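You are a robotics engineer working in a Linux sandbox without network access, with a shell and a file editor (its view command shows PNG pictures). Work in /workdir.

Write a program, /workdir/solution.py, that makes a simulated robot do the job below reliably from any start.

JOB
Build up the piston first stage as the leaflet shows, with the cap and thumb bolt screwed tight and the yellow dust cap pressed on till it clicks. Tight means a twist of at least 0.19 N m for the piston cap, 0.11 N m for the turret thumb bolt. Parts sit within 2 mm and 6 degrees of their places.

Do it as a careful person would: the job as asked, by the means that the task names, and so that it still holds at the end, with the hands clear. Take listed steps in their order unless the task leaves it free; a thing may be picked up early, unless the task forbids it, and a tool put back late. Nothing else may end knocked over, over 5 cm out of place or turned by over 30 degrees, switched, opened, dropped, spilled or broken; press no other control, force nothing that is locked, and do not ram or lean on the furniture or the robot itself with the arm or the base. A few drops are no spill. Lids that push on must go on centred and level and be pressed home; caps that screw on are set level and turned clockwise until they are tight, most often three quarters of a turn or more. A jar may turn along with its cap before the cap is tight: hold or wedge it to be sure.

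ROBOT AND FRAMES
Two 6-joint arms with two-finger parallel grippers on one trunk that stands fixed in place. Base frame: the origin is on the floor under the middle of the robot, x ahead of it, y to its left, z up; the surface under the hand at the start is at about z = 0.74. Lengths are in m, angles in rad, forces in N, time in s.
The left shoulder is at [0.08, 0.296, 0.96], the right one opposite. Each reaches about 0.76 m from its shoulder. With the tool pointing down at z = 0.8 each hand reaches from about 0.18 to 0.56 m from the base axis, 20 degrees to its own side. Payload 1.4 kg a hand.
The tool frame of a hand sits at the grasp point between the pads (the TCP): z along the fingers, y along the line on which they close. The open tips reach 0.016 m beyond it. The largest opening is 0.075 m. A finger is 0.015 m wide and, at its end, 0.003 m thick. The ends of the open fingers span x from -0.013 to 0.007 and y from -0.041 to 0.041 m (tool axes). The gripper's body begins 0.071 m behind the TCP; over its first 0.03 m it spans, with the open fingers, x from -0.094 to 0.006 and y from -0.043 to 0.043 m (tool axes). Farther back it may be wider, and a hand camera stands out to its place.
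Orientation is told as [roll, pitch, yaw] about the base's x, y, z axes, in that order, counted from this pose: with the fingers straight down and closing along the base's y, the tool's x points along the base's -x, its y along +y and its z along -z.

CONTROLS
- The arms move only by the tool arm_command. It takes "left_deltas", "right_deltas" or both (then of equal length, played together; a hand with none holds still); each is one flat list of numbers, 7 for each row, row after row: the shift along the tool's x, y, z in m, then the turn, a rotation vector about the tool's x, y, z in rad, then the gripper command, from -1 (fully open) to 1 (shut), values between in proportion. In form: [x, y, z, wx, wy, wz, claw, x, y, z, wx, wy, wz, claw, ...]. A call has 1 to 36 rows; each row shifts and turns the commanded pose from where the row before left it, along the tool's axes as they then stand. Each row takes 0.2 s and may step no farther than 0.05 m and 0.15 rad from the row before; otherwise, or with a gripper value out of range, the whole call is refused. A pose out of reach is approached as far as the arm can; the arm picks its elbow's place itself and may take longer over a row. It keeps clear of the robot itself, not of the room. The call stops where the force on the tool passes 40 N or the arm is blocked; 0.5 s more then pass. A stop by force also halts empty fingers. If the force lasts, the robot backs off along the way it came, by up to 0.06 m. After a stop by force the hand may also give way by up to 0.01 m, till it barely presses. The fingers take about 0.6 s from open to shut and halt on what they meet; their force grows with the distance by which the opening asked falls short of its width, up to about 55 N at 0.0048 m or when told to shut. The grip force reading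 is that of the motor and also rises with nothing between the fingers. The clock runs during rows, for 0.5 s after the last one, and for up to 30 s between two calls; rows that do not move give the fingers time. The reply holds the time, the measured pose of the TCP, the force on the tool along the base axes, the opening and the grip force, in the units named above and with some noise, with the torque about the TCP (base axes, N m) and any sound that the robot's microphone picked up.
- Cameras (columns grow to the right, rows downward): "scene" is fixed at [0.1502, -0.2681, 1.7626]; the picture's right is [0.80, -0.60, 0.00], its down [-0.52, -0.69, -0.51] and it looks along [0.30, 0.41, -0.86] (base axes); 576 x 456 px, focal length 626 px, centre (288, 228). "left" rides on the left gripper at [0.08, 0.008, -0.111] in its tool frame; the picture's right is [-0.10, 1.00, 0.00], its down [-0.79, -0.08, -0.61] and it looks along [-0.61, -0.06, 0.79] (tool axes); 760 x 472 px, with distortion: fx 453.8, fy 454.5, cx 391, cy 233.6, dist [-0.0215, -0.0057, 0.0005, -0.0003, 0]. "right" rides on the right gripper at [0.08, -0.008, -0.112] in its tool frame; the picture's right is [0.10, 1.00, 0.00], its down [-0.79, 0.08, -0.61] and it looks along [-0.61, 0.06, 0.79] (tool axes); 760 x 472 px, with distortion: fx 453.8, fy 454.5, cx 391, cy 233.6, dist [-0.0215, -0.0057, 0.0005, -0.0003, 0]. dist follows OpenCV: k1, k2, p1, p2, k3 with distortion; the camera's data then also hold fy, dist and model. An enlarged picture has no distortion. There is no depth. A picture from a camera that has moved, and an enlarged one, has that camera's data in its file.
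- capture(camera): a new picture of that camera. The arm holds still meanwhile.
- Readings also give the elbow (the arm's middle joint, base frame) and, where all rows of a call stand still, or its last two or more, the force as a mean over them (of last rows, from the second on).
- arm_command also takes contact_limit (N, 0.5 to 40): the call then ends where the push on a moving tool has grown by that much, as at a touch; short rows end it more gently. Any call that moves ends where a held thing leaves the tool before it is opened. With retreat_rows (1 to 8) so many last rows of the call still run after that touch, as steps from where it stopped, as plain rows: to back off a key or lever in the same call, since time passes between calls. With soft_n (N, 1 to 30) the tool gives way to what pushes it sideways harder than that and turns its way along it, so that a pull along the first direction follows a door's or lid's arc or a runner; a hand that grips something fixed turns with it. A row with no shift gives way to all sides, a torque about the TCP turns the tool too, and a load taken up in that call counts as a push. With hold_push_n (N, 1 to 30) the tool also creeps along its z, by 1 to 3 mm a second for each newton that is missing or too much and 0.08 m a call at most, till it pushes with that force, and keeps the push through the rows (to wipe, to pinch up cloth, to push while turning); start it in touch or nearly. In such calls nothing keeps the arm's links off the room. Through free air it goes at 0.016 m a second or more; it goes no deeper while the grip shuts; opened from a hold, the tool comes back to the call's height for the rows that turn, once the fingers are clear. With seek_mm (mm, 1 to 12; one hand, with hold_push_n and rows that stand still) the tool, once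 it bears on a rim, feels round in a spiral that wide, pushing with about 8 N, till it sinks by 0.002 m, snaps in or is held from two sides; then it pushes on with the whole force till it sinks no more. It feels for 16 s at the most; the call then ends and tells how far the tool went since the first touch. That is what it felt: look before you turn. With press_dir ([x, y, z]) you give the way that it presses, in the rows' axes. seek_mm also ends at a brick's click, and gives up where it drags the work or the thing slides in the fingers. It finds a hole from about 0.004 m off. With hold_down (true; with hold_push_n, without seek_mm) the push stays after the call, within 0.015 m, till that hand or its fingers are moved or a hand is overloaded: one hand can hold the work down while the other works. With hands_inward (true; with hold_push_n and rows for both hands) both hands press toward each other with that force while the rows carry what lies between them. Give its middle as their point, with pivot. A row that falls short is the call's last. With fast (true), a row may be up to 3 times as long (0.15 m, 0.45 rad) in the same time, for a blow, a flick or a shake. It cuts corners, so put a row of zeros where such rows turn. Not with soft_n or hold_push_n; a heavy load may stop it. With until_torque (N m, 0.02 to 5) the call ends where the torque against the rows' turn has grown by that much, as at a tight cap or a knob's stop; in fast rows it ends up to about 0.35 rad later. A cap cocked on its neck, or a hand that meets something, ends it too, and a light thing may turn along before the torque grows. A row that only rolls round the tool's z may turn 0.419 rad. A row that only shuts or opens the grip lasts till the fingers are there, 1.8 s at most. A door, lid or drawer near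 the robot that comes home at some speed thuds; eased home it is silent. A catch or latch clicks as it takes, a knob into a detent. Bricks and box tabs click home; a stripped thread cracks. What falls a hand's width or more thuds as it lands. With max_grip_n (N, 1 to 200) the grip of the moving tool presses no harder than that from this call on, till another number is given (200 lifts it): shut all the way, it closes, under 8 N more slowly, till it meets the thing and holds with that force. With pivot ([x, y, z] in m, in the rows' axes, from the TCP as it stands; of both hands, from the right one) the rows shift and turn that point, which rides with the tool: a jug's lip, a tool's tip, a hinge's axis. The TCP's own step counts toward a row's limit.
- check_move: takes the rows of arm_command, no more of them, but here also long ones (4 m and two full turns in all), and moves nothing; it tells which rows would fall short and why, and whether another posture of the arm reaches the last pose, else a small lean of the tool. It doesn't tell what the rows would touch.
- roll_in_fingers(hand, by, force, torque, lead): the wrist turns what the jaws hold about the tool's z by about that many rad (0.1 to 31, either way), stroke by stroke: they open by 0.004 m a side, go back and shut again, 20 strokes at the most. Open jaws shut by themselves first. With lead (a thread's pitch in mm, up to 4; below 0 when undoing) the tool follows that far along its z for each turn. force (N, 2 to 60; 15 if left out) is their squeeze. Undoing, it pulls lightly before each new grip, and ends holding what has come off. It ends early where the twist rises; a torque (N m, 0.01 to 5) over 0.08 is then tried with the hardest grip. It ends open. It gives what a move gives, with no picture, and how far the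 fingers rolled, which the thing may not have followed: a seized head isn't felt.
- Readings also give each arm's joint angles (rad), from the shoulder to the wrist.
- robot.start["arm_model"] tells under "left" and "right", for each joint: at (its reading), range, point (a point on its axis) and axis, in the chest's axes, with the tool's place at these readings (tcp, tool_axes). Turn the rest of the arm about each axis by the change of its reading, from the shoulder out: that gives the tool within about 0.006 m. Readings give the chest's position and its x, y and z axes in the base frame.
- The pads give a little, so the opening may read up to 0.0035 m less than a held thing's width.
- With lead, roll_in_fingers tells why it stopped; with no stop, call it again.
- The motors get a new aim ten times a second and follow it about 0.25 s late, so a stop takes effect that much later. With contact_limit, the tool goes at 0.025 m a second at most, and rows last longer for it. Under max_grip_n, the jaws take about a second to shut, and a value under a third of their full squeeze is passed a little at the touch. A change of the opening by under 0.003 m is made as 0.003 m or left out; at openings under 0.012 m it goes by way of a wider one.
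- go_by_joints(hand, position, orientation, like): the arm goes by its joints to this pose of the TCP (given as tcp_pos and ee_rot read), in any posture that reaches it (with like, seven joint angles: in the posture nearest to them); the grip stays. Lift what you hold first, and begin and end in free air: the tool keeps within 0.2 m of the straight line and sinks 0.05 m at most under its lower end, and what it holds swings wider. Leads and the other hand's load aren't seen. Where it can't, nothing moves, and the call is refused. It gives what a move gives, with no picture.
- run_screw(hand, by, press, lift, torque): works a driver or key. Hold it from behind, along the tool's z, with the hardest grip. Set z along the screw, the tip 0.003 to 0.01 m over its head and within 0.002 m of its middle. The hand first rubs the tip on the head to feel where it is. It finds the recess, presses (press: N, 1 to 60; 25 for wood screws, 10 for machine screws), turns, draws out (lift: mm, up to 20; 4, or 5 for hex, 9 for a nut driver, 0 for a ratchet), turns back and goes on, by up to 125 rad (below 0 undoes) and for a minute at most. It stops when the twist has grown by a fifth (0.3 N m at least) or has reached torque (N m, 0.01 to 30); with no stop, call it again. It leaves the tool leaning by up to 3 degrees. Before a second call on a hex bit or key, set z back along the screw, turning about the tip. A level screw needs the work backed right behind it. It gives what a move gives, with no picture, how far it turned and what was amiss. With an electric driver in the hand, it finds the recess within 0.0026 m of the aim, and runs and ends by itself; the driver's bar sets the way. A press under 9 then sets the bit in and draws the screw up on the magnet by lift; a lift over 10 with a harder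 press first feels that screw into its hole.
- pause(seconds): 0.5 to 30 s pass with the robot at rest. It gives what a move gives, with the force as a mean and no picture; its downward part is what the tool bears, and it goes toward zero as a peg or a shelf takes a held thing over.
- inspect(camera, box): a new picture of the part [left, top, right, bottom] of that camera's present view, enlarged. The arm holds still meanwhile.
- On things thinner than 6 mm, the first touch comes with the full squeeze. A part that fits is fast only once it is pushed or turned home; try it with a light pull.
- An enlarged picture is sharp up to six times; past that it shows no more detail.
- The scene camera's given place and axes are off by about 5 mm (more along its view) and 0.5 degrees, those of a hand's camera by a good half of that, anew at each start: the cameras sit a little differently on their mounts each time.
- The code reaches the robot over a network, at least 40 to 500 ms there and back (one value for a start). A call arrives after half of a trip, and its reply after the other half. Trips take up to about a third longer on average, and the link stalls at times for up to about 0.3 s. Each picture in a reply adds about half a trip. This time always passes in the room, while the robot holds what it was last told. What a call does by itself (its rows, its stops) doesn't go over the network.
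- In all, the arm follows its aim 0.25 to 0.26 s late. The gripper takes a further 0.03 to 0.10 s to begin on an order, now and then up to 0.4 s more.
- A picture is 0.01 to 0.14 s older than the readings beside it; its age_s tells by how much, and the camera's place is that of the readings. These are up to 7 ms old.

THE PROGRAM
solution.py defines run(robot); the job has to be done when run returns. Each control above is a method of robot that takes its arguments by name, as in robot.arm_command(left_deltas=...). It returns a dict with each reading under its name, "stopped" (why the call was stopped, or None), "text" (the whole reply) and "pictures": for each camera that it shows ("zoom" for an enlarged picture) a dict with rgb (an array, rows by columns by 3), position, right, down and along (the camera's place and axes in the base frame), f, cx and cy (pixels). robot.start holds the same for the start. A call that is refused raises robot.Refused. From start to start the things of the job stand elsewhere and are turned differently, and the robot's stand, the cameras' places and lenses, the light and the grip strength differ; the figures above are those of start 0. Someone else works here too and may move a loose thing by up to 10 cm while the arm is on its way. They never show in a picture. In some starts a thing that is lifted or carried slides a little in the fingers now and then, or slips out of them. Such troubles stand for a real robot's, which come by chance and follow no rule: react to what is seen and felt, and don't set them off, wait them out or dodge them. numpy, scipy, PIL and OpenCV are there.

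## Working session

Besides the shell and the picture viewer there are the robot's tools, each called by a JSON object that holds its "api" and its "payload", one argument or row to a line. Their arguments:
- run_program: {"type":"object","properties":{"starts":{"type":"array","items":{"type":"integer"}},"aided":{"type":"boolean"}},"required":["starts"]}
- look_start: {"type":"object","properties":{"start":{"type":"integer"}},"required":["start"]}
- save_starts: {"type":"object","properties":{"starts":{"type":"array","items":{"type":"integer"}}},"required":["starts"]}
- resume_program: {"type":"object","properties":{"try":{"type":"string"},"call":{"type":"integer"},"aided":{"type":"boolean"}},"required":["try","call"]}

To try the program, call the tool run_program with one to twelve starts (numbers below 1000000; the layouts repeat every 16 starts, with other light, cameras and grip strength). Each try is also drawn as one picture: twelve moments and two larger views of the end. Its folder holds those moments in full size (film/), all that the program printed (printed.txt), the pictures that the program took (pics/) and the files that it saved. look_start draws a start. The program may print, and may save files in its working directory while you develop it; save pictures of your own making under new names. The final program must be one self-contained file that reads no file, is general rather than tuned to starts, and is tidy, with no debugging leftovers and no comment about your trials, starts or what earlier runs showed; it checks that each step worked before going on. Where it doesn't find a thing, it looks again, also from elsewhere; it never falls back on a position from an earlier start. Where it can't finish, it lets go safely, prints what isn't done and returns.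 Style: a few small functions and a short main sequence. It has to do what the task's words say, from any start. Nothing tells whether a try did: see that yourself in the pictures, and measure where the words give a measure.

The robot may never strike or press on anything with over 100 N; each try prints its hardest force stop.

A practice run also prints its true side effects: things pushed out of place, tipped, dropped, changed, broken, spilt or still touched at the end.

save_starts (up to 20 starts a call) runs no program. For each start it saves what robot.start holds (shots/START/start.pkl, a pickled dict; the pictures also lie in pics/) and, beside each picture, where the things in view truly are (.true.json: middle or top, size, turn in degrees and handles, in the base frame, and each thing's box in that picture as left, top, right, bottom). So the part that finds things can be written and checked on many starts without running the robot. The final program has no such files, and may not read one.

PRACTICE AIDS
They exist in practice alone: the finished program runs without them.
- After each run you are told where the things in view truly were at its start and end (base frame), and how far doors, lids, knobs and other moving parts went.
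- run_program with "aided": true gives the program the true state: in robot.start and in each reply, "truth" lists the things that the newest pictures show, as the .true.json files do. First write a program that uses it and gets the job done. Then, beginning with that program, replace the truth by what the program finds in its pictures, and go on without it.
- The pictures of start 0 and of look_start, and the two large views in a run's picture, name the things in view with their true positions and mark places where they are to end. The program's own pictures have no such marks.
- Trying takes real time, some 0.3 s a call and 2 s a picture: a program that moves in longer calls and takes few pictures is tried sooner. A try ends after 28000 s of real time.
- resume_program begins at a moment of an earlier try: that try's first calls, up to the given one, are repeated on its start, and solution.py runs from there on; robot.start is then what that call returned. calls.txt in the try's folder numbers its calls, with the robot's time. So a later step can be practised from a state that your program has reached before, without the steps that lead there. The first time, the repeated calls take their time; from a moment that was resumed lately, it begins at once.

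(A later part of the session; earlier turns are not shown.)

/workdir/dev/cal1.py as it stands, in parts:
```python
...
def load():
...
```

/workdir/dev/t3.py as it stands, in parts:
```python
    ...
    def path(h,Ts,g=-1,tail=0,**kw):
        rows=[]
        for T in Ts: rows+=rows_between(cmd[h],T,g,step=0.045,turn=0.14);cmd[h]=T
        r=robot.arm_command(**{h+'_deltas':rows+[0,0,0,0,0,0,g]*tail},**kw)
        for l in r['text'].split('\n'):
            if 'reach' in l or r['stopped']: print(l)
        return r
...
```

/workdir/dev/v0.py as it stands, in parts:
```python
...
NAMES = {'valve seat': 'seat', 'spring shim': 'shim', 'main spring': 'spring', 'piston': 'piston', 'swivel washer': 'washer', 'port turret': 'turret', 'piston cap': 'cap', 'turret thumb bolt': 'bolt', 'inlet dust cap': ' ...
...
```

```bash
cd /workdir; cat dev/k0.py; cat dev/v0.py
```

```text
import numpy as np, time, pickle, json
from scipy.spatial.transform import Rotation as Rot
DOWN=np.diag([-1.,1,-1])
SIDE={'left':1,'right':-1}
def rot(v): return Rot.from_rotvec(v).as_matrix()
def frame(R,p):
    T=np.eye(4);T[:3,:3]=R;T[:3,3]=p;return T
def tool(p,yaw,pitch):
    return frame(rot([0,0,yaw])@rot([0,-pitch,0])@DOWN,p)
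def reading(r,h):
    return frame(Rot.from_euler('xyz',r[h+'_ee_rot']).as_matrix()@DOWN,r[h+'_tcp_pos'])
def fk(h,q):
    # q: swing, shoulder, elbow, wrist pitch, wrist yaw, roll ; all about fixed signs
    R=rot([0,0,q[0]]);p=np.array([.06,.3*SIDE[h],.96])+R@[.02,0,0]
    R=R@rot([0,q[1],0]);p=p+R@[0,0,.264]
    R=R@rot([0,q[2]-np.pi/2,0]);p=p+R@[.245,0,.06]
    R=R@rot([0,q[3]-np.pi/2,0]);p=p+R@[0,0,-.074]
    R=R@rot([q[4],0,0])@rot([0,0,q[5]])@DOWN
    return frame(R,p+R@[.044,0,.1663])
def ik(h,T):
    R=T[:3,:3];w=T[:3,3]-R@[.044,0,.1663]-[.06,.3*SIDE[h],.96]
    q0=np.arctan2(w[1],w[0])
    a,q4,q5=Rot.from_matrix(rot([0,0,-q0])@R@DOWN).as_euler('YXZ')
    r=np.hypot(w[0],w[1])-.02+.074*np.sin(a);z=w[2]+.074*np.cos(a)
    L=np.hypot(.245,.06);d=np.hypot(r,z)
    c=(d*d-.264**2-L*L)/(2*.264*L)
    if abs(c)>1: return None
    b=np.arccos(c);q1=np.arctan2(r,z)-np.arctan2(L*np.sin(b),.264+L*c)
    q2=b+np.arctan2(.06,.245)
    return np.array([q0,q1,q2,a+np.pi-q1-q2,q4,q5])
def rows_between(A,B,g,step=0.03,turn=0.12,n=None):
    d=B[:3,3]-A[:3,3];w=Rot.from_matrix(A[:3,:3].T@B[:3,:3]).as_rotvec()
    n=n or max(1,int(np.ceil(max(np.linalg.norm(d)/step,np.linalg.norm(w)/turn))))
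    rows=[];R=A[:3,:3]
    for i in range(n):
        rows+=list(R.T@d/n)+list(w/n)+[g];R=R@rot(w/n)
    return [float(x) for x in rows]
import cv2
import numpy as np
from scipy.spatial.transform import Rotation
MM = 0.001
def rot(v): return Rotation.from_rotvec(v).as_matrix()
def frame(R=np.eye(3), p=(0, 0, 0)):
    T = np.eye(4); T[:3, :3] = R; T[:3, 3] = p; return T
def apply(T, P): return P @ T[:3, :3].T + T[:3, 3]
def unit(v): return v / (np.linalg.norm(v, axis=-1, keepdims=True) + 1e-12)
inv = np.linalg.inv

class Turned:
    """A solid of revolution. The section runs anticlockwise in (r, z) mm; a third number weights that rim (default 1)."""
    def __init__(self, section, place=np.eye(4)):
        self.weight = np.array([v[2] if len(v) > 2 else float(v[0] > 0) for v in section])
        self.rz = np.array([v[:2] for v in section], float) * MM
        self.place = place
        self.z0 = self.rz[:, 1].min() - MM
        cells = np.round((self.rz - [0, self.z0]) / (0.1 * MM)).astype(np.int32)
        grid = np.zeros(cells.max(0)[::-1] + 10, np.uint8)
        self.grid = cv2.erode(cv2.fillPoly(grid, [cells], 1), np.ones((3, 3), np.uint8))
    def inside(self, P):
        P = apply(inv(self.place), P)
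        i = np.clip((P[..., 2] - self.z0) / (0.1 * MM) + .5, 0, self.grid.shape[0] - 1).astype(int)
        j = np.clip(np.hypot(P[..., 0], P[..., 1]) / (0.1 * MM) + .5, 0, self.grid.shape[1] - 1).astype(int)
        return self.grid[i, j] > 0
    def outline(self, eye, step):
        eye = apply(inv(self.place), eye); out = []
        for k, ((r, z), w) in enumerate(zip(self.rz, self.weight)):
            if w > 0:
                a = np.linspace(0, 2 * np.pi, max(10, int(2 * np.pi * r / step)), endpoint=False)
                c, s = np.cos(a), np.sin(a)
                out.append(np.c_[r * c, r * s, z + 0 * a, -s, c, 0 * a, w + 0 * a, k + 0 * a])
            r1, z1 = self.rz[(k + 1) % len(self.rz)]
            if z1 - z > 1.4 * MM and r > 0:
                slope = (r1 - r) / (z1 - z)
                c = (r + slope * (eye[2] - z)) / np.hypot(eye[0], eye[1])
                n = max(1, int((z1 - z) / step)); t = (np.arange(n) + .5) / n
                for a in (np.arctan2(eye[1], eye[0]) + np.array([1, -1]) * np.arccos(c) if abs(c) < 1 else []):
                    p, q = (np.array([u * np.cos(a), u * np.sin(a), v]) for u, v in ((r, z), (r1, z1)))
                    out.append(np.c_[p + t[:, None] * (q - p), np.tile(unit(q - p), (n, 1)), 1 + 0 * t, 100 + k + 0 * t])
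        out = np.vstack(out)
        return np.c_[apply(self.place, out[:, :3]), out[:, 3:6] @ self.place[:3, :3].T, out[:, 6:]]

class Block:
    """An upright box between two corners, in mm."""
    def __init__(self, low, high, weight=1):
        self.low, self.high, self.weight = np.array(low) * MM, np.array(high) * MM, weight
    def inside(self, P):
        return ((P > self.low + 0.1 * MM) & (P < self.high - 0.1 * MM)).all(-1)
    def outline(self, eye, step):
        (x0, y0, _), (x1, y1, z) = self.low, self.high
        corners = np.array([[x0, y0, z], [x1, y0, z], [x1, y1, z], [x0, y1, z]]); out = []
        for k, (p, q) in enumerate(zip(corners, np.roll(corners, -1, 0))):
            n = int(np.linalg.norm(q - p) / step / 2); t = (np.arange(n) + .5) / n
            out.append(np.c_[p + t[:, None] * (q - p), np.tile(unit(q - p), (n, 1)), self.weight + 0 * t, k + 0 * t])
        return np.vstack(out)

def ring(ro, ri, h, co, ci):
    return [(ri + ci, 0), (ro - co, 0, 0), (ro, co), (ro, h - co), (ro - co, h), (ri + ci, h), (ri, h - ci), (ri, ci)]
INLET = frame(rot([0, -np.pi / 2, 0]), [0, 0, 50 * MM])
SHAPES = {
 'seat': [Turned([(0, 0), (5.2, 0), (6, .8), (6, 15.2), (5.2, 16), (0, 16)])],
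 'shim': [Turned(ring(14.4, 9.4, 3, .5, .3))],
 'washer': [Turned(ring(17, 8.3, 3, .5, .6))],
 'spring': [Turned([(10, 0, 0), (12, 0, 0), (13.6, 1.8, .5), (13.6, 26.2, 0), (13.2, 27.4), (10.5, 27.4), (10, 26, 0)])],
 'piston': [Turned([(0, 0), (4.8, 0), (5.8, 1), (5.8, 30.5, .3), (8.5, 33.5), (8.5, 36), (15.5, 36, .5), (16.25, 36.7), (16.25, 39), (16.25, 42), (16.25, 44.2), (15.4, 45), (2.8, 45), (2.8, 40, 0), (0, 40)])],
 'cap': [Turned([(17.5, 0), (20.2, 0), (21, .8), (21, 15, 0), (21.3, 17, 0), (21.3, 50, 0), (21, 52, 0), (21, 55), (19, 57), (7.5, 57, .5), (7.5, 81.2), (6.7, 82), (4.5, 82), (4.5, 70, 0), (0, 70), (0, 50), (17, 50, 0), (17, .5, 0)])],
 'turret': [Turned(ring(18.5, 8.25, 22, .8, .8))],
 'bolt': [Turned([(0, 0), (3.2, 0, .5), (3.9, .8, .5), (3.9, 11, .3), (12, 11, .3), (12.9, 12), (12.9, 23.5, 0), (11.5, 25), (0, 25)])],
 'dust': [Turned([(11.8, 0), (14.2, 0), (14.2, 15.5, .5), (14.2, 16.8), (14.2, 18.7), (12.9, 20), (0, 20), (0, 16), (11.8, 16, 0)])],
 'body': [Turned([(0, 20), (9, 20, 0), (9, 21, 0), (9, 21.01, 0), (0, 21.02), (0, 36), (16.5, 36, 0), (20, 39.5), (20, 67), (19, 68), (16.25, 68, .3), (16.25, 77.7, 0), (16, 78), (8.75, 78, .5), (8.75, 85.2), (8, 86), (7.3, 86), (6.4, 85.1), (6.4, 50, 0), (0, 50)][5:]),
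          Turned([(0, 18), (9, 18, 0), (9, 24, 0), (16, 24, 0), (17.8, 26, 0), (17.8, 36, 0), (16, 38, .3), (11.3, 38, .3), (11.3, 51.5, 0), (10, 53, .5), (7.7, 53), (5.5, 53), (0, 53)], INLET),
          Block((-50, -65, 4), (50, 65, 20), .5)],
}

class View:
    def __init__(self, pic):
        self.rgb = pic['rgb']; self.f = pic['f']; self.c = np.array([pic['cx'], pic['cy']]) - 0.5
        self.pose = frame(Rotation.from_matrix(np.c_[pic['right'], pic['down'], pic['along']]).as_matrix(), pic['position'])
        img = cv2.GaussianBlur(16 * np.sqrt(self.rgb.astype(np.float32) + 8), (0, 0), 1.1)
        self.gx, self.gy = (cv2.Sobel(img, cv2.CV_32F, a, 1 - a, scale=1 / 8) for a in (1, 0))
    def pixels(self, P, pose=None):
        P = apply(inv(self.pose if pose is None else pose), P)
        return self.c + self.f * P[..., :2] / np.maximum(P[..., 2:], 0.01)
    def edges(self, uv, normal, reach):
        s = np.arange(-reach - 1, reach + 2)
        xy = (uv[:, None] + s[:, None] * normal[:, None]).astype(np.float32)
        gx, gy = (cv2.remap(g, xy[..., 0], xy[..., 1], cv2.INTER_LINEAR) for g in (self.gx, self.gy))
        nx, ny = normal[:, 0, None, None], normal[:, 1, None, None]
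        across, along = np.linalg.norm(gx * nx + gy * ny, axis=2), np.linalg.norm(gx * ny - gy * nx, axis=2)
        a, b, c = across[:, :-2], across[:, 1:-1], across[:, 2:]
        power = np.maximum(b - 2 * along[:, 1:-1] - 0.6, 0) * (b >= a) * (b > c)
        return s[1:-1] + 0.5 * (a - c) / np.minimum(a - 2 * b + c, -1e-6) * (power > 0), power / (power + 2)

class Item:
    def __init__(self, name, pose, sigma=(0.01, 0.01, 0.01, 0.1, 0.1, 0.1)):
        self.name, self.pose, self.sigma, self.solids = name, pose, np.array(sigma), SHAPES[name]

def contour(view, item, others, spacing=6):
    eye = view.pose[:3, 3]
    step = spacing * np.linalg.norm(item.pose[:3, 3] - eye) / view.f
    pts = np.vstack([np.c_[o, np.full(len(o), k)] for k, o in enumerate(s.outline(apply(inv(item.pose), eye), step) for s in item.solids)])
    uv = view.pixels(apply(item.pose, pts[:, :3]))
    pts = pts[((uv > 3) & (uv < np.array(view.rgb.shape[1::-1]) - 4)).all(1)]
    P = apply(item.pose, pts[:, :3])
    rays = P[:, None] + unit(eye - P)[:, None] * (np.linspace(0.7, 9.5, 48) ** 2 * MM)[:, None]
    seen = np.ones(len(P), bool)
    for other in others:
        local = apply(inv(other.pose), rays)
        for solid in other.solids:
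            seen &= ~solid.inside(local).any(1)
    return pts[seen]

def normals(view, pose, pts):
    uv = view.pixels(apply(pose, pts[:, :3]))
    t = unit(view.pixels(apply(pose, pts[:, :3] + 1e-4 * pts[:, 3:6])) - uv)
    return uv, t[:, ::-1] * [1, -1]

def locate(view, item, others, reach):
    """Slides the item's outline over the picture and returns the best shift's pose."""
    pts = contour(view, item, others); uv, n = normals(view, item.pose, pts)
    k = 3; maps = []
    for a in np.arange(8) * np.pi / 8:
        g = np.linalg.norm(view.gx * np.cos(a) + view.gy * np.sin(a), axis=2) - 1.5 * np.linalg.norm(view.gx * np.sin(a) - view.gy * np.cos(a), axis=2)
        g = np.maximum(g - .6, 0); g = cv2.dilate(g / (g + 2), np.ones((5, 5), np.uint8))
        g = cv2.resize(g, None, fx=1 / k, fy=1 / k, interpolation=cv2.INTER_AREA)
        maps.append(g - 0.6 * cv2.blur(g, (9, 9)))
    m = int(reach * view.f / np.linalg.norm(item.pose[:3, 3] - view.pose[:3, 3]) / k)
    maps = np.pad(np.array(maps), ((0, 0), (m, m + 1), (m, m + 1)))
    score = np.zeros((2 * m + 1, 2 * m + 1))
    for (u, v), b, w in zip((uv / k).astype(int), np.round(np.arctan2(n[:, 1], n[:, 0]) * 8 / np.pi).astype(int) % 8, pts[:, 6]):
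        score += w * maps[b, v:v + 2 * m + 1, u:u + 2 * m + 1]
    dv, du = (np.array(np.unravel_index(score.argmax(), score.shape)) - m) * k
    eye = view.pose[:3, 3]; ray = apply(inv(view.pose), item.pose[:3, 3])
    axis = np.cross(unit(ray), unit(ray + ray[2] / view.f * np.array([du, dv, 0])))
    R = rot(view.pose[:3, :3] @ axis)
    return frame(R, eye - R @ eye) @ item.pose

def nudge(T, x): return T @ frame(rot(x[3:]), x[:3])
def fit(view, item, others, widths=(8, 6, 4, 3, 2, 1.5, 1.2, 1.2)):
    x = np.zeros(6); start = item.pose
    for k, width in enumerate(widths):
        if k % 3 == 0: pts = contour(view, item, others)
        uv, n = normals(view, item.pose, pts)
        s, power = view.edges(uv, n, int(3 * width) + 1)
        like = power * np.exp(-0.5 * (s / width) ** 2)
        best = like.argmax(1); rows = np.arange(len(s))
        e, w = s[rows, best], like[rows, best] * pts[:, 6]
        J = np.stack([((view.pixels(apply(nudge(start, x + d), pts[:, :3])) - uv) * n).sum(1) for d in np.eye(6) * 1e-5], 1) / 1e-5
        W = w / (2 * width) ** 2
        H = J.T @ (W[:, None] * J) + np.diag(item.sigma ** -2.)
        x += np.linalg.solve(H, J.T @ (W * e) - x / item.sigma ** 2)
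        item.pose = nudge(start, x)
    return w.sum() / pts[:, 6].sum(), pts, e, like[rows, best]

def draw(view, items, scale=1):
    im = cv2.resize(view.rgb, None, fx=scale, fy=scale, interpolation=cv2.INTER_CUBIC)
    for it in items:
        pts = contour(view, it, items); uv, n = normals(view, it.pose, pts)
        s, p = view.edges(uv, n, 4); ok = (p * np.exp(-.5 * (s / 1.2) ** 2)).max(1)
        for (u, v), o in zip((uv + .5) * scale - .5, ok):
            cv2.circle(im, (int(u * 16), int(v * 16)), 14, (0, 255, 0) if o > .25 else (255, 0, 255), -1, cv2.LINE_AA, 4)
    return im
NAMES = {'valve seat': 'seat', 'spring shim': 'shim', 'main spring': 'spring', 'piston': 'piston', 'swivel washer': 'washer', 'port turret': 'turret', 'piston cap': 'cap', 'turret thumb bolt': 'bolt', 'inlet dust cap': 'dust', 'first stage body': 'body'}
class Jaws:
    side = np.array([(7, 17), (-4, 17), (-25, -15), (-38, -30), (-54, -39), (-95, -44), (-95, -110), (14, -110), (14, -55), (8, -12)])
    grid = cv2.fillPoly(np.zeros((140, 130), np.uint8), [(side + [105, 115]).astype(np.int32)], 1)
    def __init__(self, gap): self.gap = gap
    def inside(self, P):
        x, y, z = np.moveaxis(P / MM, -1, 0)
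        y = np.abs(y) - self.gap / MM / 2
        flat = self.grid[np.clip(z + 115.5, 0, 139).astype(int), np.clip(x + 105.5, 0, 129).astype(int)] > 0
        return flat & (((y > 0.3) & (y < 4 + (16 - z) * 0.33)) | ((z < -58) & (y < 30)))
def hand(T, gap):
    it = Item('seat', T); it.solids = [Jaws(gap)]; return it
```

View /workdir/start0/pics/000_scene.png

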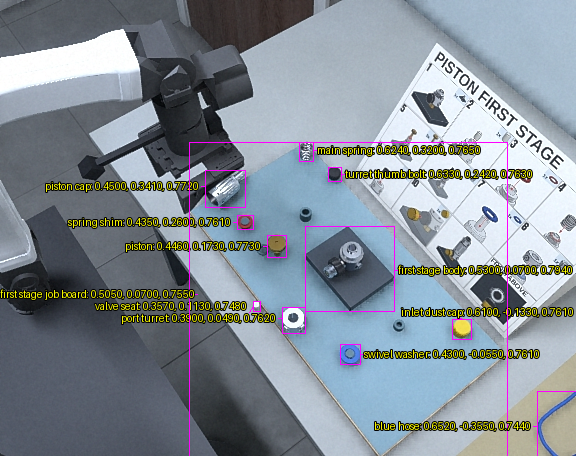

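View /workdir/start0/pics/000_right.png

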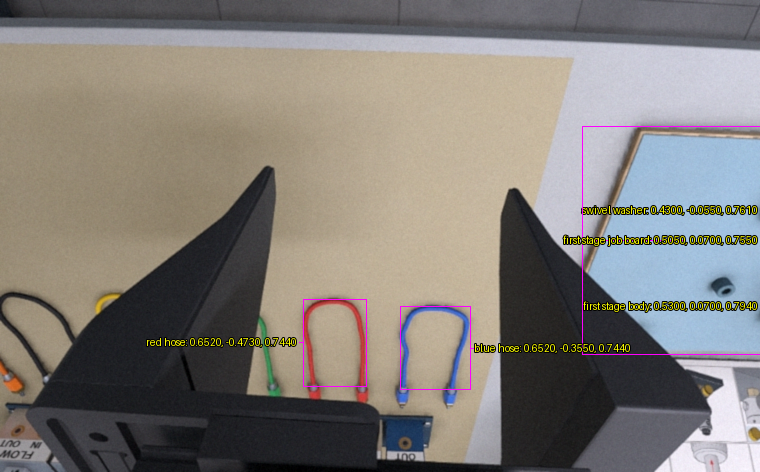

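```bash
cd /workdir; cat dev/t3.py dev/t4.py dev/kerr.py dev/cal1.py dev/cal2.py; cat shots/0/pics/*scene*.true.json | head -c 3500; ls runs/005_start2 runs/005_start2/*/ | head -60
```

```text
def proj(pic,P):
    d=np.array(P)-pic['position'];z=d@pic['along']
    return np.array([pic['cx']+pic['f']*(d@pic['right'])/z,pic['cy']+pic['f']*(d@pic['down'])/z]),z
def run(robot):
    np.set_printoptions(precision=1,suppress=True,linewidth=200)
    cmd={h:reading(robot.start,h) for h in SIDE};shots=[]
    def path(h,Ts,g=-1,tail=0,**kw):
        rows=[]
        for T in Ts: rows+=rows_between(cmd[h],T,g,step=0.045,turn=0.14);cmd[h]=T
        r=robot.arm_command(**{h+'_deltas':rows+[0,0,0,0,0,0,g]*tail},**kw)
        for l in r['text'].split('\n'):
            if 'reach' in l or r['stopped']: print(l)
        return r
    truth={t['name']:t for t in robot.start['truth']}
    def zoom(cam,P,size,tag,r,wide=True):
        pic=robot.capture(camera=cam)['pictures'][cam]
        u,z=proj(pic,P);H,W=pic['rgb'].shape[:2]
        hh=min(max(pic['f']*size/z/2,H/12),H/2);hw=hh*W/H
        u=np.clip(u,[hw,hh],[W-hw,H-hh])
        z=robot.inspect(camera=cam,box=[float(u[0]-hw),float(u[1]-hh),float(u[0]+hw),float(u[1]+hh)])['pictures']['zoom']
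        shots.append(dict(tag=tag,cam=cam,pic=z,wide=pic,T={h:reading(r,h) for h in SIDE},r={k:v for k,v in r.items() if k not in('pictures','truth','text')}))
    B=np.array(truth['first stage job board']['centre'])+[0.025,0,0];B[2]=0.81
    park={h:tool([0.28,0.38*SIDE[h],0.97],0,0) for h in SIDE}
    for h in SIDE: path(h,[park[h]])
    rng=np.random.default_rng(1)
    for h in SIDE:
        n=0
        while n<11:
            rad=np.arctan2(B[1]-.3*SIDE[h],B[0]-.06)
            yaw=rad+rng.uniform(-1.3,1.3);pitch=rng.uniform(-.4,1.0)
            T=tool([0,0,0],yaw,pitch);R=T[:3,:3]
            cam=R@[.08,0,-.111];look=R@[-.61,0,.79];up=R@[.79,0,.61]
            T[:3,3]=B-rng.uniform(.17,.3)*(look+0.27*up+R[:,1]*rng.uniform(-.15,.15))/1.03-cam
            q=ik(h,T)
            if q is None or q[2]<.75 or abs(q[3])>1.45 or abs(q[4])>1.1 or abs(q[5])>1.9 or T[2,3]<0.875 or (T[:3,3]+cam)[0]<.2 or (T[:3,3]+cam)[2]<.86 or T[0,3]>B[0]+.03: continue
            n+=1
            M=T.copy();M[2,3]+=0.0
            r=path(h,[T],tail=2)
            zoom(h,B,0.13,'body',r)
        path(h,[park[h]])
    # gripper seen by the other hand
    for g,yaw in [(-1,-0.8),(0,0.6),(0,-1.6)]:
        r=path('left',[tool([0.36,0.06,0.90],yaw,0.1)],g=g,tail=3)
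        if g==-1: r=path('right',[tool([0.30,-0.17,0.95],1.3,0.9)],tail=2)
        zoom('right',[0.38,0.06,0.93],0.16,'grip',r)
        zoom('left',reading(r,'left')[:3,3],0.06,'tips',r)
    pickle.dump((truth,shots),open('shots.pkl','wb'))
def run(robot):
    h='left';cmd=[reading(robot.start,h)];log=[]
    def go(T,g=-1,tail=0,tag='',n=None,**kw):
        r=robot.arm_command(left_deltas=rows_between(cmd[0],T,g,n=n)+[0,0,0,0,0,0,g]*tail,**kw);cmd[0]=T
        note(r,tag)
    def note(r,tag):
        M=reading(r,h);T=cmd[0]
        log.append((tag,ik(h,T),ik(h,M),T,M,r[h+'_wrist_force'],r[h+'_wrist_torque'],r[h+'_joint angles'],r['time_s']))
    T0=tool([0.40,0.05,0.93],-0.6,0.5)
    go(T0,tag='start')
    for k in range(8): go(T0,tag='zero')
    for k in range(3): note(robot.pause(seconds=1),'pause')
    for name,kw in [('z',{}),('zc',dict(contact_limit=15))]:
        for s in [-1]*12+[1]*12:
            T=cmd[0].copy();T[2,3]+=s*0.0015;go(T,tag=name,**kw)
    for s in [-1]*3+[1]*3:
        T=cmd[0].copy();T[2,3]+=s*0.015;go(T,tag='slow',n=8)
    for s in [-1]*8+[1]*8:
        T=cmd[0].copy();T[:3,3]+=s*0.0015*np.array([.825,-.565,0]);go(T,tag='rad')
    pickle.dump(log,open('log.pkl','wb'))
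import sys,pickle; sys.path.insert(0,'/workdir/dev')
from k0 import *
from scipy.optimize import least_squares
inv=np.linalg.inv
np.set_printoptions(precision=1,suppress=True,linewidth=200)
D=pickle.load(open('/workdir/dev/cal2.pkl','rb'))
def diff(A,B): 
    E=inv(A)@B;return np.r_[E[:3,3],Rot.from_matrix(E[:3,:3]).as_rotvec()]
def nud(T,x): return T@frame(rot(x[3:]),x[:3])
def pts(h,q):
    out=[];R=rot([0,0,q[0]]);p=np.array([.06,.3*SIDE[h],.96])+R@[.02,0,0];out.append((p,R[:,2]));out.append((p,R[:,1]))
    R=R@rot([0,q[1],0]);p=p+R@[0,0,.264];out.append((p,R[:,1]))
    R=R@rot([0,q[2]-np.pi/2,0]);p=p+R@[.245,0,.06];out.append((p,R[:,1]))
    R=R@rot([0,q[3]-np.pi/2,0]);p=p+R@[0,0,-.074];out.append((p,R[:,0]))
    R=R@rot([q[4],0,0]);out.append((p,R[:,2]));return out
def grav(h,q):
    J=pts(h,q);T=fk(h,q);ms=[(1.3,(J[1][0]+J[2][0])/2,1),(1.0,(J[2][0]+J[3][0])/2,2),(.45,(J[3][0]+J[4][0])/2,3),(.4,J[4][0],4),(.7,T[:3,3]+T[:3,:3]@[-.04,0,-.1],5)]
    return np.array([sum(np.cross(c-p,[0,0,-9.81*m])@a for m,c,k in ms if k>=j) for j,(p,a) in enumerate(J)])
for s in (2,18,5,0):
  for h in SIDE:
    X=[d for d in D if d[0]==s and d[1]==h]
    qs=[ik(h,d[3]) for d in X];mount=inv(X[0][3])@X[0][7]
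    true=[frame(np.eye(3),d[2])@inv(d[6])@d[7] for d in X]
    body=[inv(t)@frame(np.eye(3),d[2]+[0,0,.06]) for t,d in zip(true,X)]
    G=[grav(h,q) for q in qs]
    def res(x,mode,raw=False):
        r=[]
        for q,t,b,g,d in zip(qs,true,body,G,X):
            dq=x[:6]+(x[12:18]*g if mode else 0)+(x[18:24]*np.tanh(g/.03) if mode>1 else 0)
            C=nud(fk(h,q+dq)@mount,x[6:12])
            E=diff(frame(np.eye(3),d[2]+[0,0,.06]),C@b);r.append(E)
        r=np.array(r)
        if raw: return r
        return np.r_[(r/[.001,.001,.001,.005,.005,.005]).ravel(),x[:6]/.05,x[6:9]/.003,x[9:12]/.006,x[12:18]/.02,x[18:]/.01]
    print(s,h,'raw rms',np.sqrt((res(np.zeros(24),0,True)**2).mean(0))*1000)
    for mode in (0,1,2):
        o=least_squares(res,np.zeros(24),args=(mode,));r=res(o.x,mode,True)
        print('  ',mode,'rms',np.sqrt((r**2).mean(0))*1000,'dq',o.x[:6]*1000,'mount',o.x[6:12]*1000,*(('sag',o.x[13:17]*1000) if mode else ()),*(('play',o.x[19:24]*1000) if mode>1 else ()))
import sys,pickle,time; sys.path.insert(0,'/workdir/dev')
from v0 import *
def load():
  out=[]
  for s in (2,10):
    truth,shots=pickle.load(open(f'/workdir/runs/005_start{s}/shots.pkl','rb'))
    for x in shots:
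        if s==10 and x['cam']!='scene': continue
        n=NAMES[x['tag']];t=truth[x['tag']];v=View(x['pic']);h=t['size'][2]
        if n=='seat' and x['cam']!='scene': continue
        best=None
        for yaw in (np.arange(0,360,12) if n=='cap' else [0]):
            R=rot([0,0,np.radians(yaw)])@rot([0,np.radians(t['tilt']),0])
            it=Item(n,frame(R,np.array(t['centre'])-R[:,2]*h/2))
            if x['cam']=='scene': it.sigma=np.array([.003]*3+[.03]*3)
            it.pose=locate(v,it,[it],0.03 if x['cam']!='scene' else 0.015)
            r=fit(v,it,[it]);r=fit(v,it,[it])
            if best is None or r[0]>best[0]: best=(r[0],it)
        it=best[1]
        out.append((s,x['cam'],v,it))
        print(s,x['cam'],n,round(best[0],2),((apply(it.pose,np.array([0,0,h/2]))-t['centre'])*1000).round(1),it.pose[:3,2].round(3))
  return out
def crop(v,it,W=420,H=380):
    uv=v.pixels(apply(it.pose,contour(v,it,[it])[:,:3]));c=(uv.min(0)+uv.max(0))/2;k=min(W/(np.ptp(uv[:,0])+20),H/(np.ptp(uv[:,1])+20),2.5)
    im=cv2.getRectSubPix(draw(v,[it],k),(W,H),tuple(map(float,c*k)))
    return im if v.pose[2,1]<0 else im[::-1,::-1]
def sheet(ims,cols,name='/workdir/m.png'):
    ims=list(ims)
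    while len(ims)%cols: ims.append(ims[0]*0)
    cv2.imwrite(name,np.vstack([np.hstack(ims[i:i+cols]) for i in range(0,len(ims),cols)])[...,::-1])
if __name__=='__main__':
    out=load()
    pickle.dump([(s,c,v,it.name,it.pose) for s,c,v,it in out],open('/tmp/cal1.pkl','wb'))
    sheet([crop(v,it) for s,c,v,it in out if c!='scene' or (s==2 and it.name in('seat','cap'))],4)
import sys,pickle,time; sys.path.insert(0,'/workdir/dev')
from ba import *
from cal1 import sheet,crop
data=[];meta=[]
for s in (2,5,0,18):
    truth,shots=pickle.load(open(f'/workdir/runs/006_start{s}/shots.pkl','rb'))
    B=np.array(truth['first stage job board']['centre'])+[0.025,0,0];B[2]=0.751
    for x in shots:
        if x['tag']!='body': continue
        v=View(x['pic']);it=Item('body',frame(p=B),(.02,.02,.02,.1,.1,.1));o=[it,hand(x['T'][x['cam']],.075)]
        it.pose=locate(v,it,o,0.04)
        fit(v,it,o,(20,15,12,10,8,6));it.pose=locate(v,it,o,0.01)
        r=fit(v,it,o,(12,10,8,6,5,4,3,2,1.5))
        print(s,x['cam'],round(r[0],2),end='; ')
        data.append((v,it,o));meta.append((s,x['cam'],B,x['T'][x['cam']],x['r'],r[0]))
good=[d for d,m in zip(data,meta) if m[-1]>0.3]
for w in (5,4,3,3,2,2,1.5):
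    st=adjust(good[::2],'body',w,fixed=[(0,10,1),(0,2,0)])
print();show('body',st)
out=[]
for (v,it,o),m in zip(data,meta):
    r=fit(v,it,o,(10,8,6,5,4,3,2,1.5,1.2));out.append(m[:5]+(r[0],it.pose,v.pose))
print(np.round([o[5] for o in out],2))
pickle.dump(out,open('/workdir/dev/cal2.pkl','wb'))
sheet([draw(v,o[:1])[::-1,::-1] for v,it,o in data[1:44:11]],2)
{"time_s": 0.0, "things": [{"name": "valve seat", "centre": [0.357, 0.113, 0.748], "size": [0.012, 0.012, 0.016], "yaw": 148.0, "tilt": 0, "foot_top_z": [0.74, 0.756], "box": [253, 301, 260, 311]}, {"name": "spring shim", "centre": [0.435, 0.26, 0.761], "size": [0.029, 0.029, 0.003], "yaw": -90.0, "tilt": 0, "foot_top_z": [0.76, 0.763], "box": [237, 215, 253, 229]}, {"name": "main spring", "centre": [0.624, 0.32, 0.765], "size": [0.028, 0.028, 0.028], "yaw": 59.0, "tilt": 0, "foot_top_z": [0.751, 0.779], "box": [299, 142, 313, 161]}, {"name": "piston", "centre": [0.446, 0.173, 0.773], "size": [0.033, 0.033, 0.045], "yaw": 70.0, "tilt": 0, "foot_top_z": [0.751, 0.796], "box": [267, 235, 286, 257]}, {"name": "swivel washer", "centre": [0.43, -0.055, 0.761], "size": [0.034, 0.034, 0.003], "yaw": -90.0, "tilt": 0, "foot_top_z": [0.76, 0.763], "box": [340, 344, 360, 364]}, {"name": "port turret", "centre": [0.39, 0.049, 0.762], "size": [0.038, 0.038, 0.022], "yaw": -77.0, "tilt": 0, "foot_top_z": [0.751, 0.773], "box": [282, 307, 305, 333]}, {"name": "piston cap", "centre": [0.45, 0.341, 0.772], "size": [0.043, 0.043, 0.082], "yaw": 9.0, "tilt": 90, "foot_top_z": [0.751, 0.794], "box": [205, 170, 245, 207]}, {"name": "turret thumb bolt", "centre": [0.633, 0.242, 0.763], "size": [0.026, 0.026, 0.025], "yaw": -47.0, "tilt": 0, "foot_top_z": [0.751, 0.776], "box": [328, 167, 341, 181]}, {"name": "inlet dust cap", "centre":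 [0.61, -0.133, 0.761], "size": [0.029, 0.029, 0.02], "yaw": 71.0, "tilt": 0, "foot_top_z": [0.751, 0.771], "box": [452, 319, 471, 339]}, {"name": "first stage body", "centre": [0.53, 0.07, 0.794], "size": [0.13, 0.1, 0.086], "yaw": -90.0, "tilt": 0, "foot_top_z": [0.751, 0.837], "box": [305, 226, 394, 311]}, {"name": "first stage job board", "centre": [0.505, 0.07, 0.755], "size": [0.56, 0.28, 0.031], "yaw": -90.0, "tilt": 0, "foot_top_z": [0.74, 0.771], "box": [189, 142, 507, 456]}, {"name": "red hose", "centre": [0.652, -0.473, 0.744], "corners": [[0.585, -0.454, 0.743], [0.587, -0.491, 0.743], [0.733, -0.505, 0.747], [0.733, -0.441, 0.747]], "top_z": 0.747}, {"name": "blue hose", "centre": [0.652, -0.355, 0.744], "corners": [[0.597, -0.327, 0.743], [0.592, -0.378, 0.743], [0.733, -0.387, 0.747], [0.733, -0.323, 0.747]], "top_z": 0.747, "box": [537, 391, 576, 456]}]}runs/005_start2:
calls.txt
film
film.png
pics
printed.txt
shots.pkl
solution.py

runs/005_start2/film/:
00_0s.png
01_7s.png
02_18s.png
03_25s.png
04_30s.png
05_37s.png
06_52s.png
07_61s.png
08_68s.png
09_73s.png
10_85s.png
11_85s.png

runs/005_start2/pics/:
000_left.json
000_left.png
000_right.json
000_right.png
000_scene.json
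000_scene.png
001_zoom.json
001_zoom.png
002_zoom.json
002_zoom.png
003_zoom.json
003_zoom.png
004_zoom.json
004_zoom.png
005_zoom.json
005_zoom.png
006_zoom.json
006_zoom.png
007_zoom.json
007_zoom.png
008_zoom.json
008_zoom.png
009_zoom.json
009_zoom.png
010_zoom.json
010_zoom.png
012_left.json
012_left.png
013_zoom.json
013_zoom.png
016_left.json
016_left.png
017_zoom.json
017_zoom.png
019_left.json
019_left.png
```

```bash
cd /workdir; python3 dev/cal1.py 2>&1 | tail -30; cat dev/ba.py; cat runs/007_start2/calls.txt | head -5; tail -30 runs/006_start2/printed.txt
```

```text
2 scene seat 0.4 [ 2.  -1.9 -2.6] [ 0.002 -0.011  1.   ]
2 scene shim 0.54 [ 1.  -2.4 -1.9] [-0.005 -0.005  1.   ]
2 scene spring 0.52 [-0.6 -4.2 -0.4] [-0.014 -0.026  1.   ]
2 scene piston 0.51 [ 1.4 -3.7 -2.1] [ 0.011  0.034 -0.999]
2 scene washer 0.62 [-0.2 -2.6 -0.2] [-0.001  0.003  1.   ]
2 scene turret 0.53 [ -7.2 -12.1   7.5] [-0.009 -0.002  1.   ]
2 scene cap 0.53 [ 3.3  3.1 -4.4] [ 0.892  0.451 -0.001]
2 scene bolt 0.53 [ 3.5  1.8 -3.6] [-0.004  0.001  1.   ]
2 scene dust 0.7 [ 2.  -0.9 -2.3] [-0.006  0.     1.   ]
2 scene body 0.55 [-1.5 -5.6  0.1] [ 0.009 -0.002  1.   ]
2 left shim 0.59 [  3.1 -13.   16.5] [-0.111  0.013  0.994]
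2 left piston 0.43 [ 2.   6.2 19.3] [ 0.136  0.057 -0.989]
2 left cap 0.45 [ 8.4 -8.5 14.1] [0.906 0.405 0.119]
2 left body 0.42 [  4.  -20.8  16.1] [-0.092  0.036  0.995]
2 right spring 0.48 [-3.1 12.3  4.7] [-0.019 -0.09   0.996]
2 right washer 0.61 [ 1.6 10.9  3.7] [-0.    -0.06   0.998]
2 right turret 0.61 [2.5 5.5 5.7] [-0.034 -0.054  0.998]
2 right bolt 0.59 [ 9.5 10.5  0.3] [-0.04  -0.056  0.998]
2 right dust 0.56 [ 5.8 10.3  2.2] [-0.025 -0.067  0.997]
2 right body 0.37 [ 0.4 13.5  3.6] [ 0.013 -0.054  0.998]
10 scene seat 0.52 [-0.6  1.2  1.9] [-0.004 -0.018  1.   ]
10 scene shim 0.53 [-1.4  1.8  0.5] [ 0.01  -0.005  1.   ]
10 scene spring 0.53 [-1.9  2.1 -0.3] [ 0.03  -0.026  0.999]
10 scene piston 0.57 [-1.5 -0.3  1.6] [ 0.009 -0.017  1.   ]
10 scene washer 0.58 [-0.2  7.9 -1. ] [0.013 0.003 1.   ]
10 scene turret 0.69 [-1.7  0.   3.6] [ 0.011 -0.007  1.   ]
10 scene cap 0.53 [-0.3  7.2 -1.5] [ 0.624  0.782 -0.001]
10 scene bolt 0.46 [-1.6  6.9 -2.2] [0.036 0.054 0.998]
10 scene dust 0.58 [-1.6  7.6 -2.8] [0.02  0.001 1.   ]
10 scene body 0.52 [-1.3  5.2 -2.3] [0.019 0.001 1.   ]
# bundle adjustment of section vertices: prints suggested (r,z) per rim and hit rates
import sys; sys.path.insert(0,'/workdir/dev')
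from v0 import *
def adjust(data,name,width=2.0,fixed=(),prior=0.5):
    """data: list of (view,item,others)"""
    solids=SHAPES[name];idx={};rowsA=[];stats={}
    for si,s in enumerate(solids):
        if isinstance(s,Turned):
            for k in range(len(s.rz)): idx[si,k,0]=len(idx);idx[si,k,1]=len(idx)
        else:
            for k in range(3): idx[si,0,k]=len(idx)
    N=len(idx);H=np.eye(N)/(prior*MM)**2;b=np.zeros(N)
    for f in fixed: H[idx[f],idx[f]]*=1e8
    for v,it,others in data:
        sc,pts,e,like=fit(v,it,others,widths=(width*1.5,width,width,width))
        uv,n=normals(v,it.pose,pts)
        G=np.stack([((v.pixels(apply(it.pose,pts[:,:3]+d))-uv)*n).sum(1) for d in np.eye(3)*1e-5],1)/1e-5
        Jp=np.stack([((v.pixels(apply(nudge(it.pose,d),pts[:,:3]))-uv)*n).sum(1) for d in np.eye(6)*1e-5],1)/1e-5
        Js=np.zeros((len(pts),N))
        for i,p in enumerate(pts):
            si,k=int(p[8]),int(p[7]);s=solids[si]
            stats.setdefault((si,k),[]).append(like[i])
            if isinstance(s,Turned):
                l=apply(inv(s.place),p[:3]);rad=s.place[:3,:3]@unit(l*[1,1,0]);ax=s.place[:3,2]
                if k<100: Js[i,idx[si,k,0]]=G[i]@rad;Js[i,idx[si,k,1]]=G[i]@ax
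                else:
                    k-=100;k1=(k+1)%len(s.rz);t=(l[2]-s.rz[k,1])/(s.rz[k1,1]-s.rz[k,1])
                    Js[i,idx[si,k,0]]=G[i]@rad*(1-t);Js[i,idx[si,k1,0]]=G[i]@rad*t
            else:
                Js[i,idx[si,0,2]]=G[i,2]
                if k%2: Js[i,idx[si,0,0]]=G[i,0]*np.sign(p[0])
                else: Js[i,idx[si,0,1]]=G[i,1]*np.sign(p[1])
        W=like*np.maximum(pts[:,6],.3)/1.5**2
        A=Jp.T@(W[:,None]*Jp)+np.diag(it.sigma**-2.);C=Jp.T@(W[:,None]*Js)
        H+=Js.T@(W[:,None]*Js)-C.T@np.linalg.solve(A,C);b+=Js.T@(W*e)-C.T@np.linalg.solve(A,Jp.T@(W*e))
    x=np.linalg.solve(H,b)
    for si,s in enumerate(solids):
        if isinstance(s,Turned):
            rz=s.rz+np.array([[x[idx[si,k,0]],x[idx[si,k,1]]] for k in range(len(s.rz))])
            solids[si]=Turned([(max(r,0)/MM,z/MM,w) for (r,z),w in zip(rz,s.weight)],s.place)
        else:
            d=np.array([x[idx[si,0,k]] for k in range(3)]);s.high=s.high+d;s.low=s.low-d*[1,1,0]
    return stats
def show(name,stats):
    for si,s in enumerate(SHAPES[name]):
        m=lambda k:('%.2f'%np.mean(stats[si,k]) if (si,k) in stats else '-')
        if isinstance(s,Turned): print(name,' '.join('(%.2f,%.2f|%s%s)'%(r/MM,z/MM,m(k),'' if (si,k+100) not in stats else ' s'+m(k+100)) for k,(r,z) in enumerate(s.rz)))
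        else: print('block',s.high/MM,[m(k) for k in range(4)])
1 2.0 s arm_command
2 2.7 s arm_command
3 3.5 s arm_command
4 4.4 s arm_command
5 5.2 s arm_command
```

View /workdir/m.png

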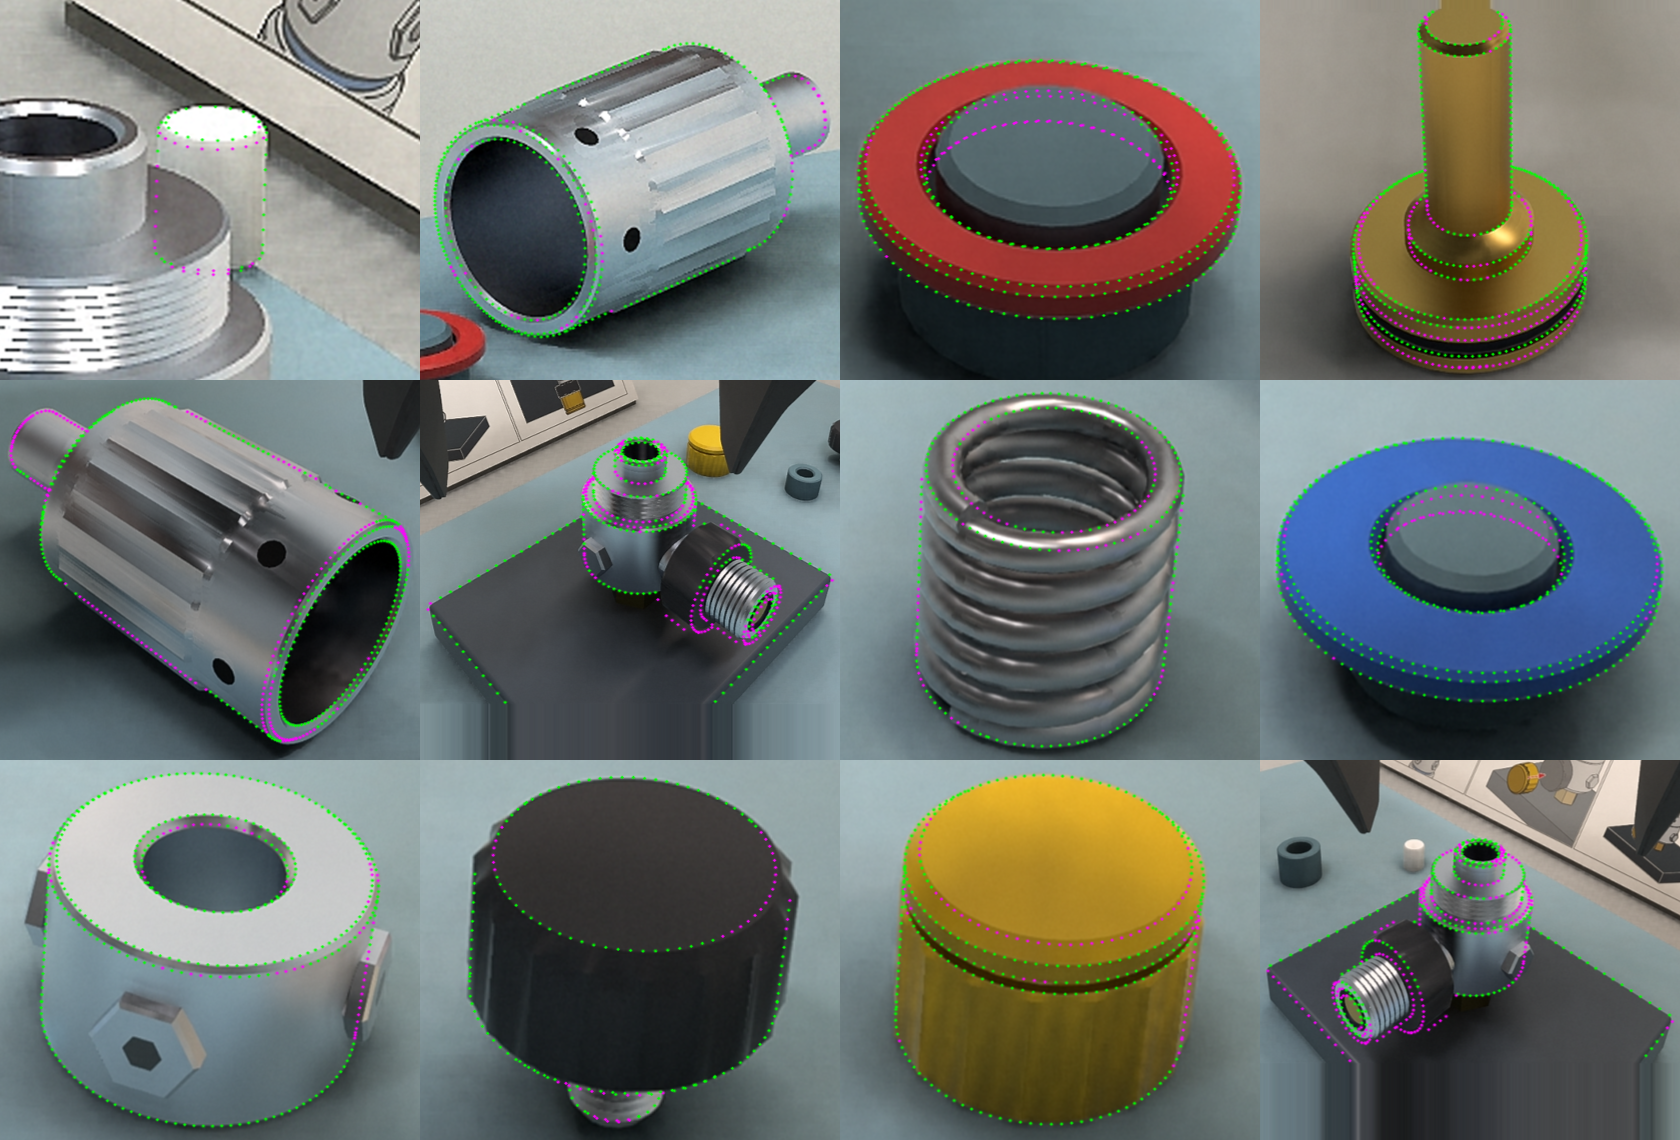

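```bash
cd /workdir; cat > /tmp/a.py <<'E'
import pickle,numpy as np,cv2,json,glob
truth,shots=pickle.load(open('runs/006_start2/shots.pkl','rb'))
ims=[s['pic']['rgb'] for s in shots if s['tag'] in('grip','tips')]
ims=[ims[0][::-1,::-1],ims[2][::-1,::-1],ims[4][::-1,::-1],[s for s in shots if s['tag']=='tips'][0]['wide']['rgb'],ims[1],ims[3]]
g=lambda im:(255*(im/255.)**.6).astype(np.uint8)
cv2.imwrite('m.png',np.vstack([np.hstack([g(i) for i in ims[k:k+2]]) for k in (0,2,4)])[...,::-1])
s=shots[0];print({k:v for k,v in s['pic'].items() if k!='rgb'});print({k:v for k,v in s['wide'].items() if k!='rgb'});print(s['r'])
import sys;sys.path.insert(0,'dev')
from v0 import NAMES
for n in range(16):
    T={}
    for f in glob.glob(f'shots/{n}/pics/*.true.json'):
        for t in json.load(open(f))['things']: T[t['name']]=t
    B=np.array(T['first stage job board']['centre'])+[.025,0,0]
    print(n,B[:2].round(2),' '.join('%s(%d,%d,%d|%d)'%(NAMES[k][:4],*((np.array(t['centre'])-[B[0],B[1],.751])*1000).round(),t['tilt']) for k,t in T.items() if k in NAMES and NAMES[k] not in('body','shim','washer')))
E
python3 /tmp/a.py
```

```text
Traceback (most recent call last):
  File "/tmp/a.py", line 6, in <module>
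    cv2.imwrite('m.png',np.vstack([np.hstack([g(i) for i in ims[k:k+2]]) for k in (0,2,4)])[...,::-1])
                                   ~~~~~~~~~^^^^^^^^^^^^^^^^^^^^^^^^^^^^
ValueError: all the input array dimensions except for the concatenation axis must match exactly, but along dimension 0, the array at index 0 has size 473 and the array at index 1 has size 472
```

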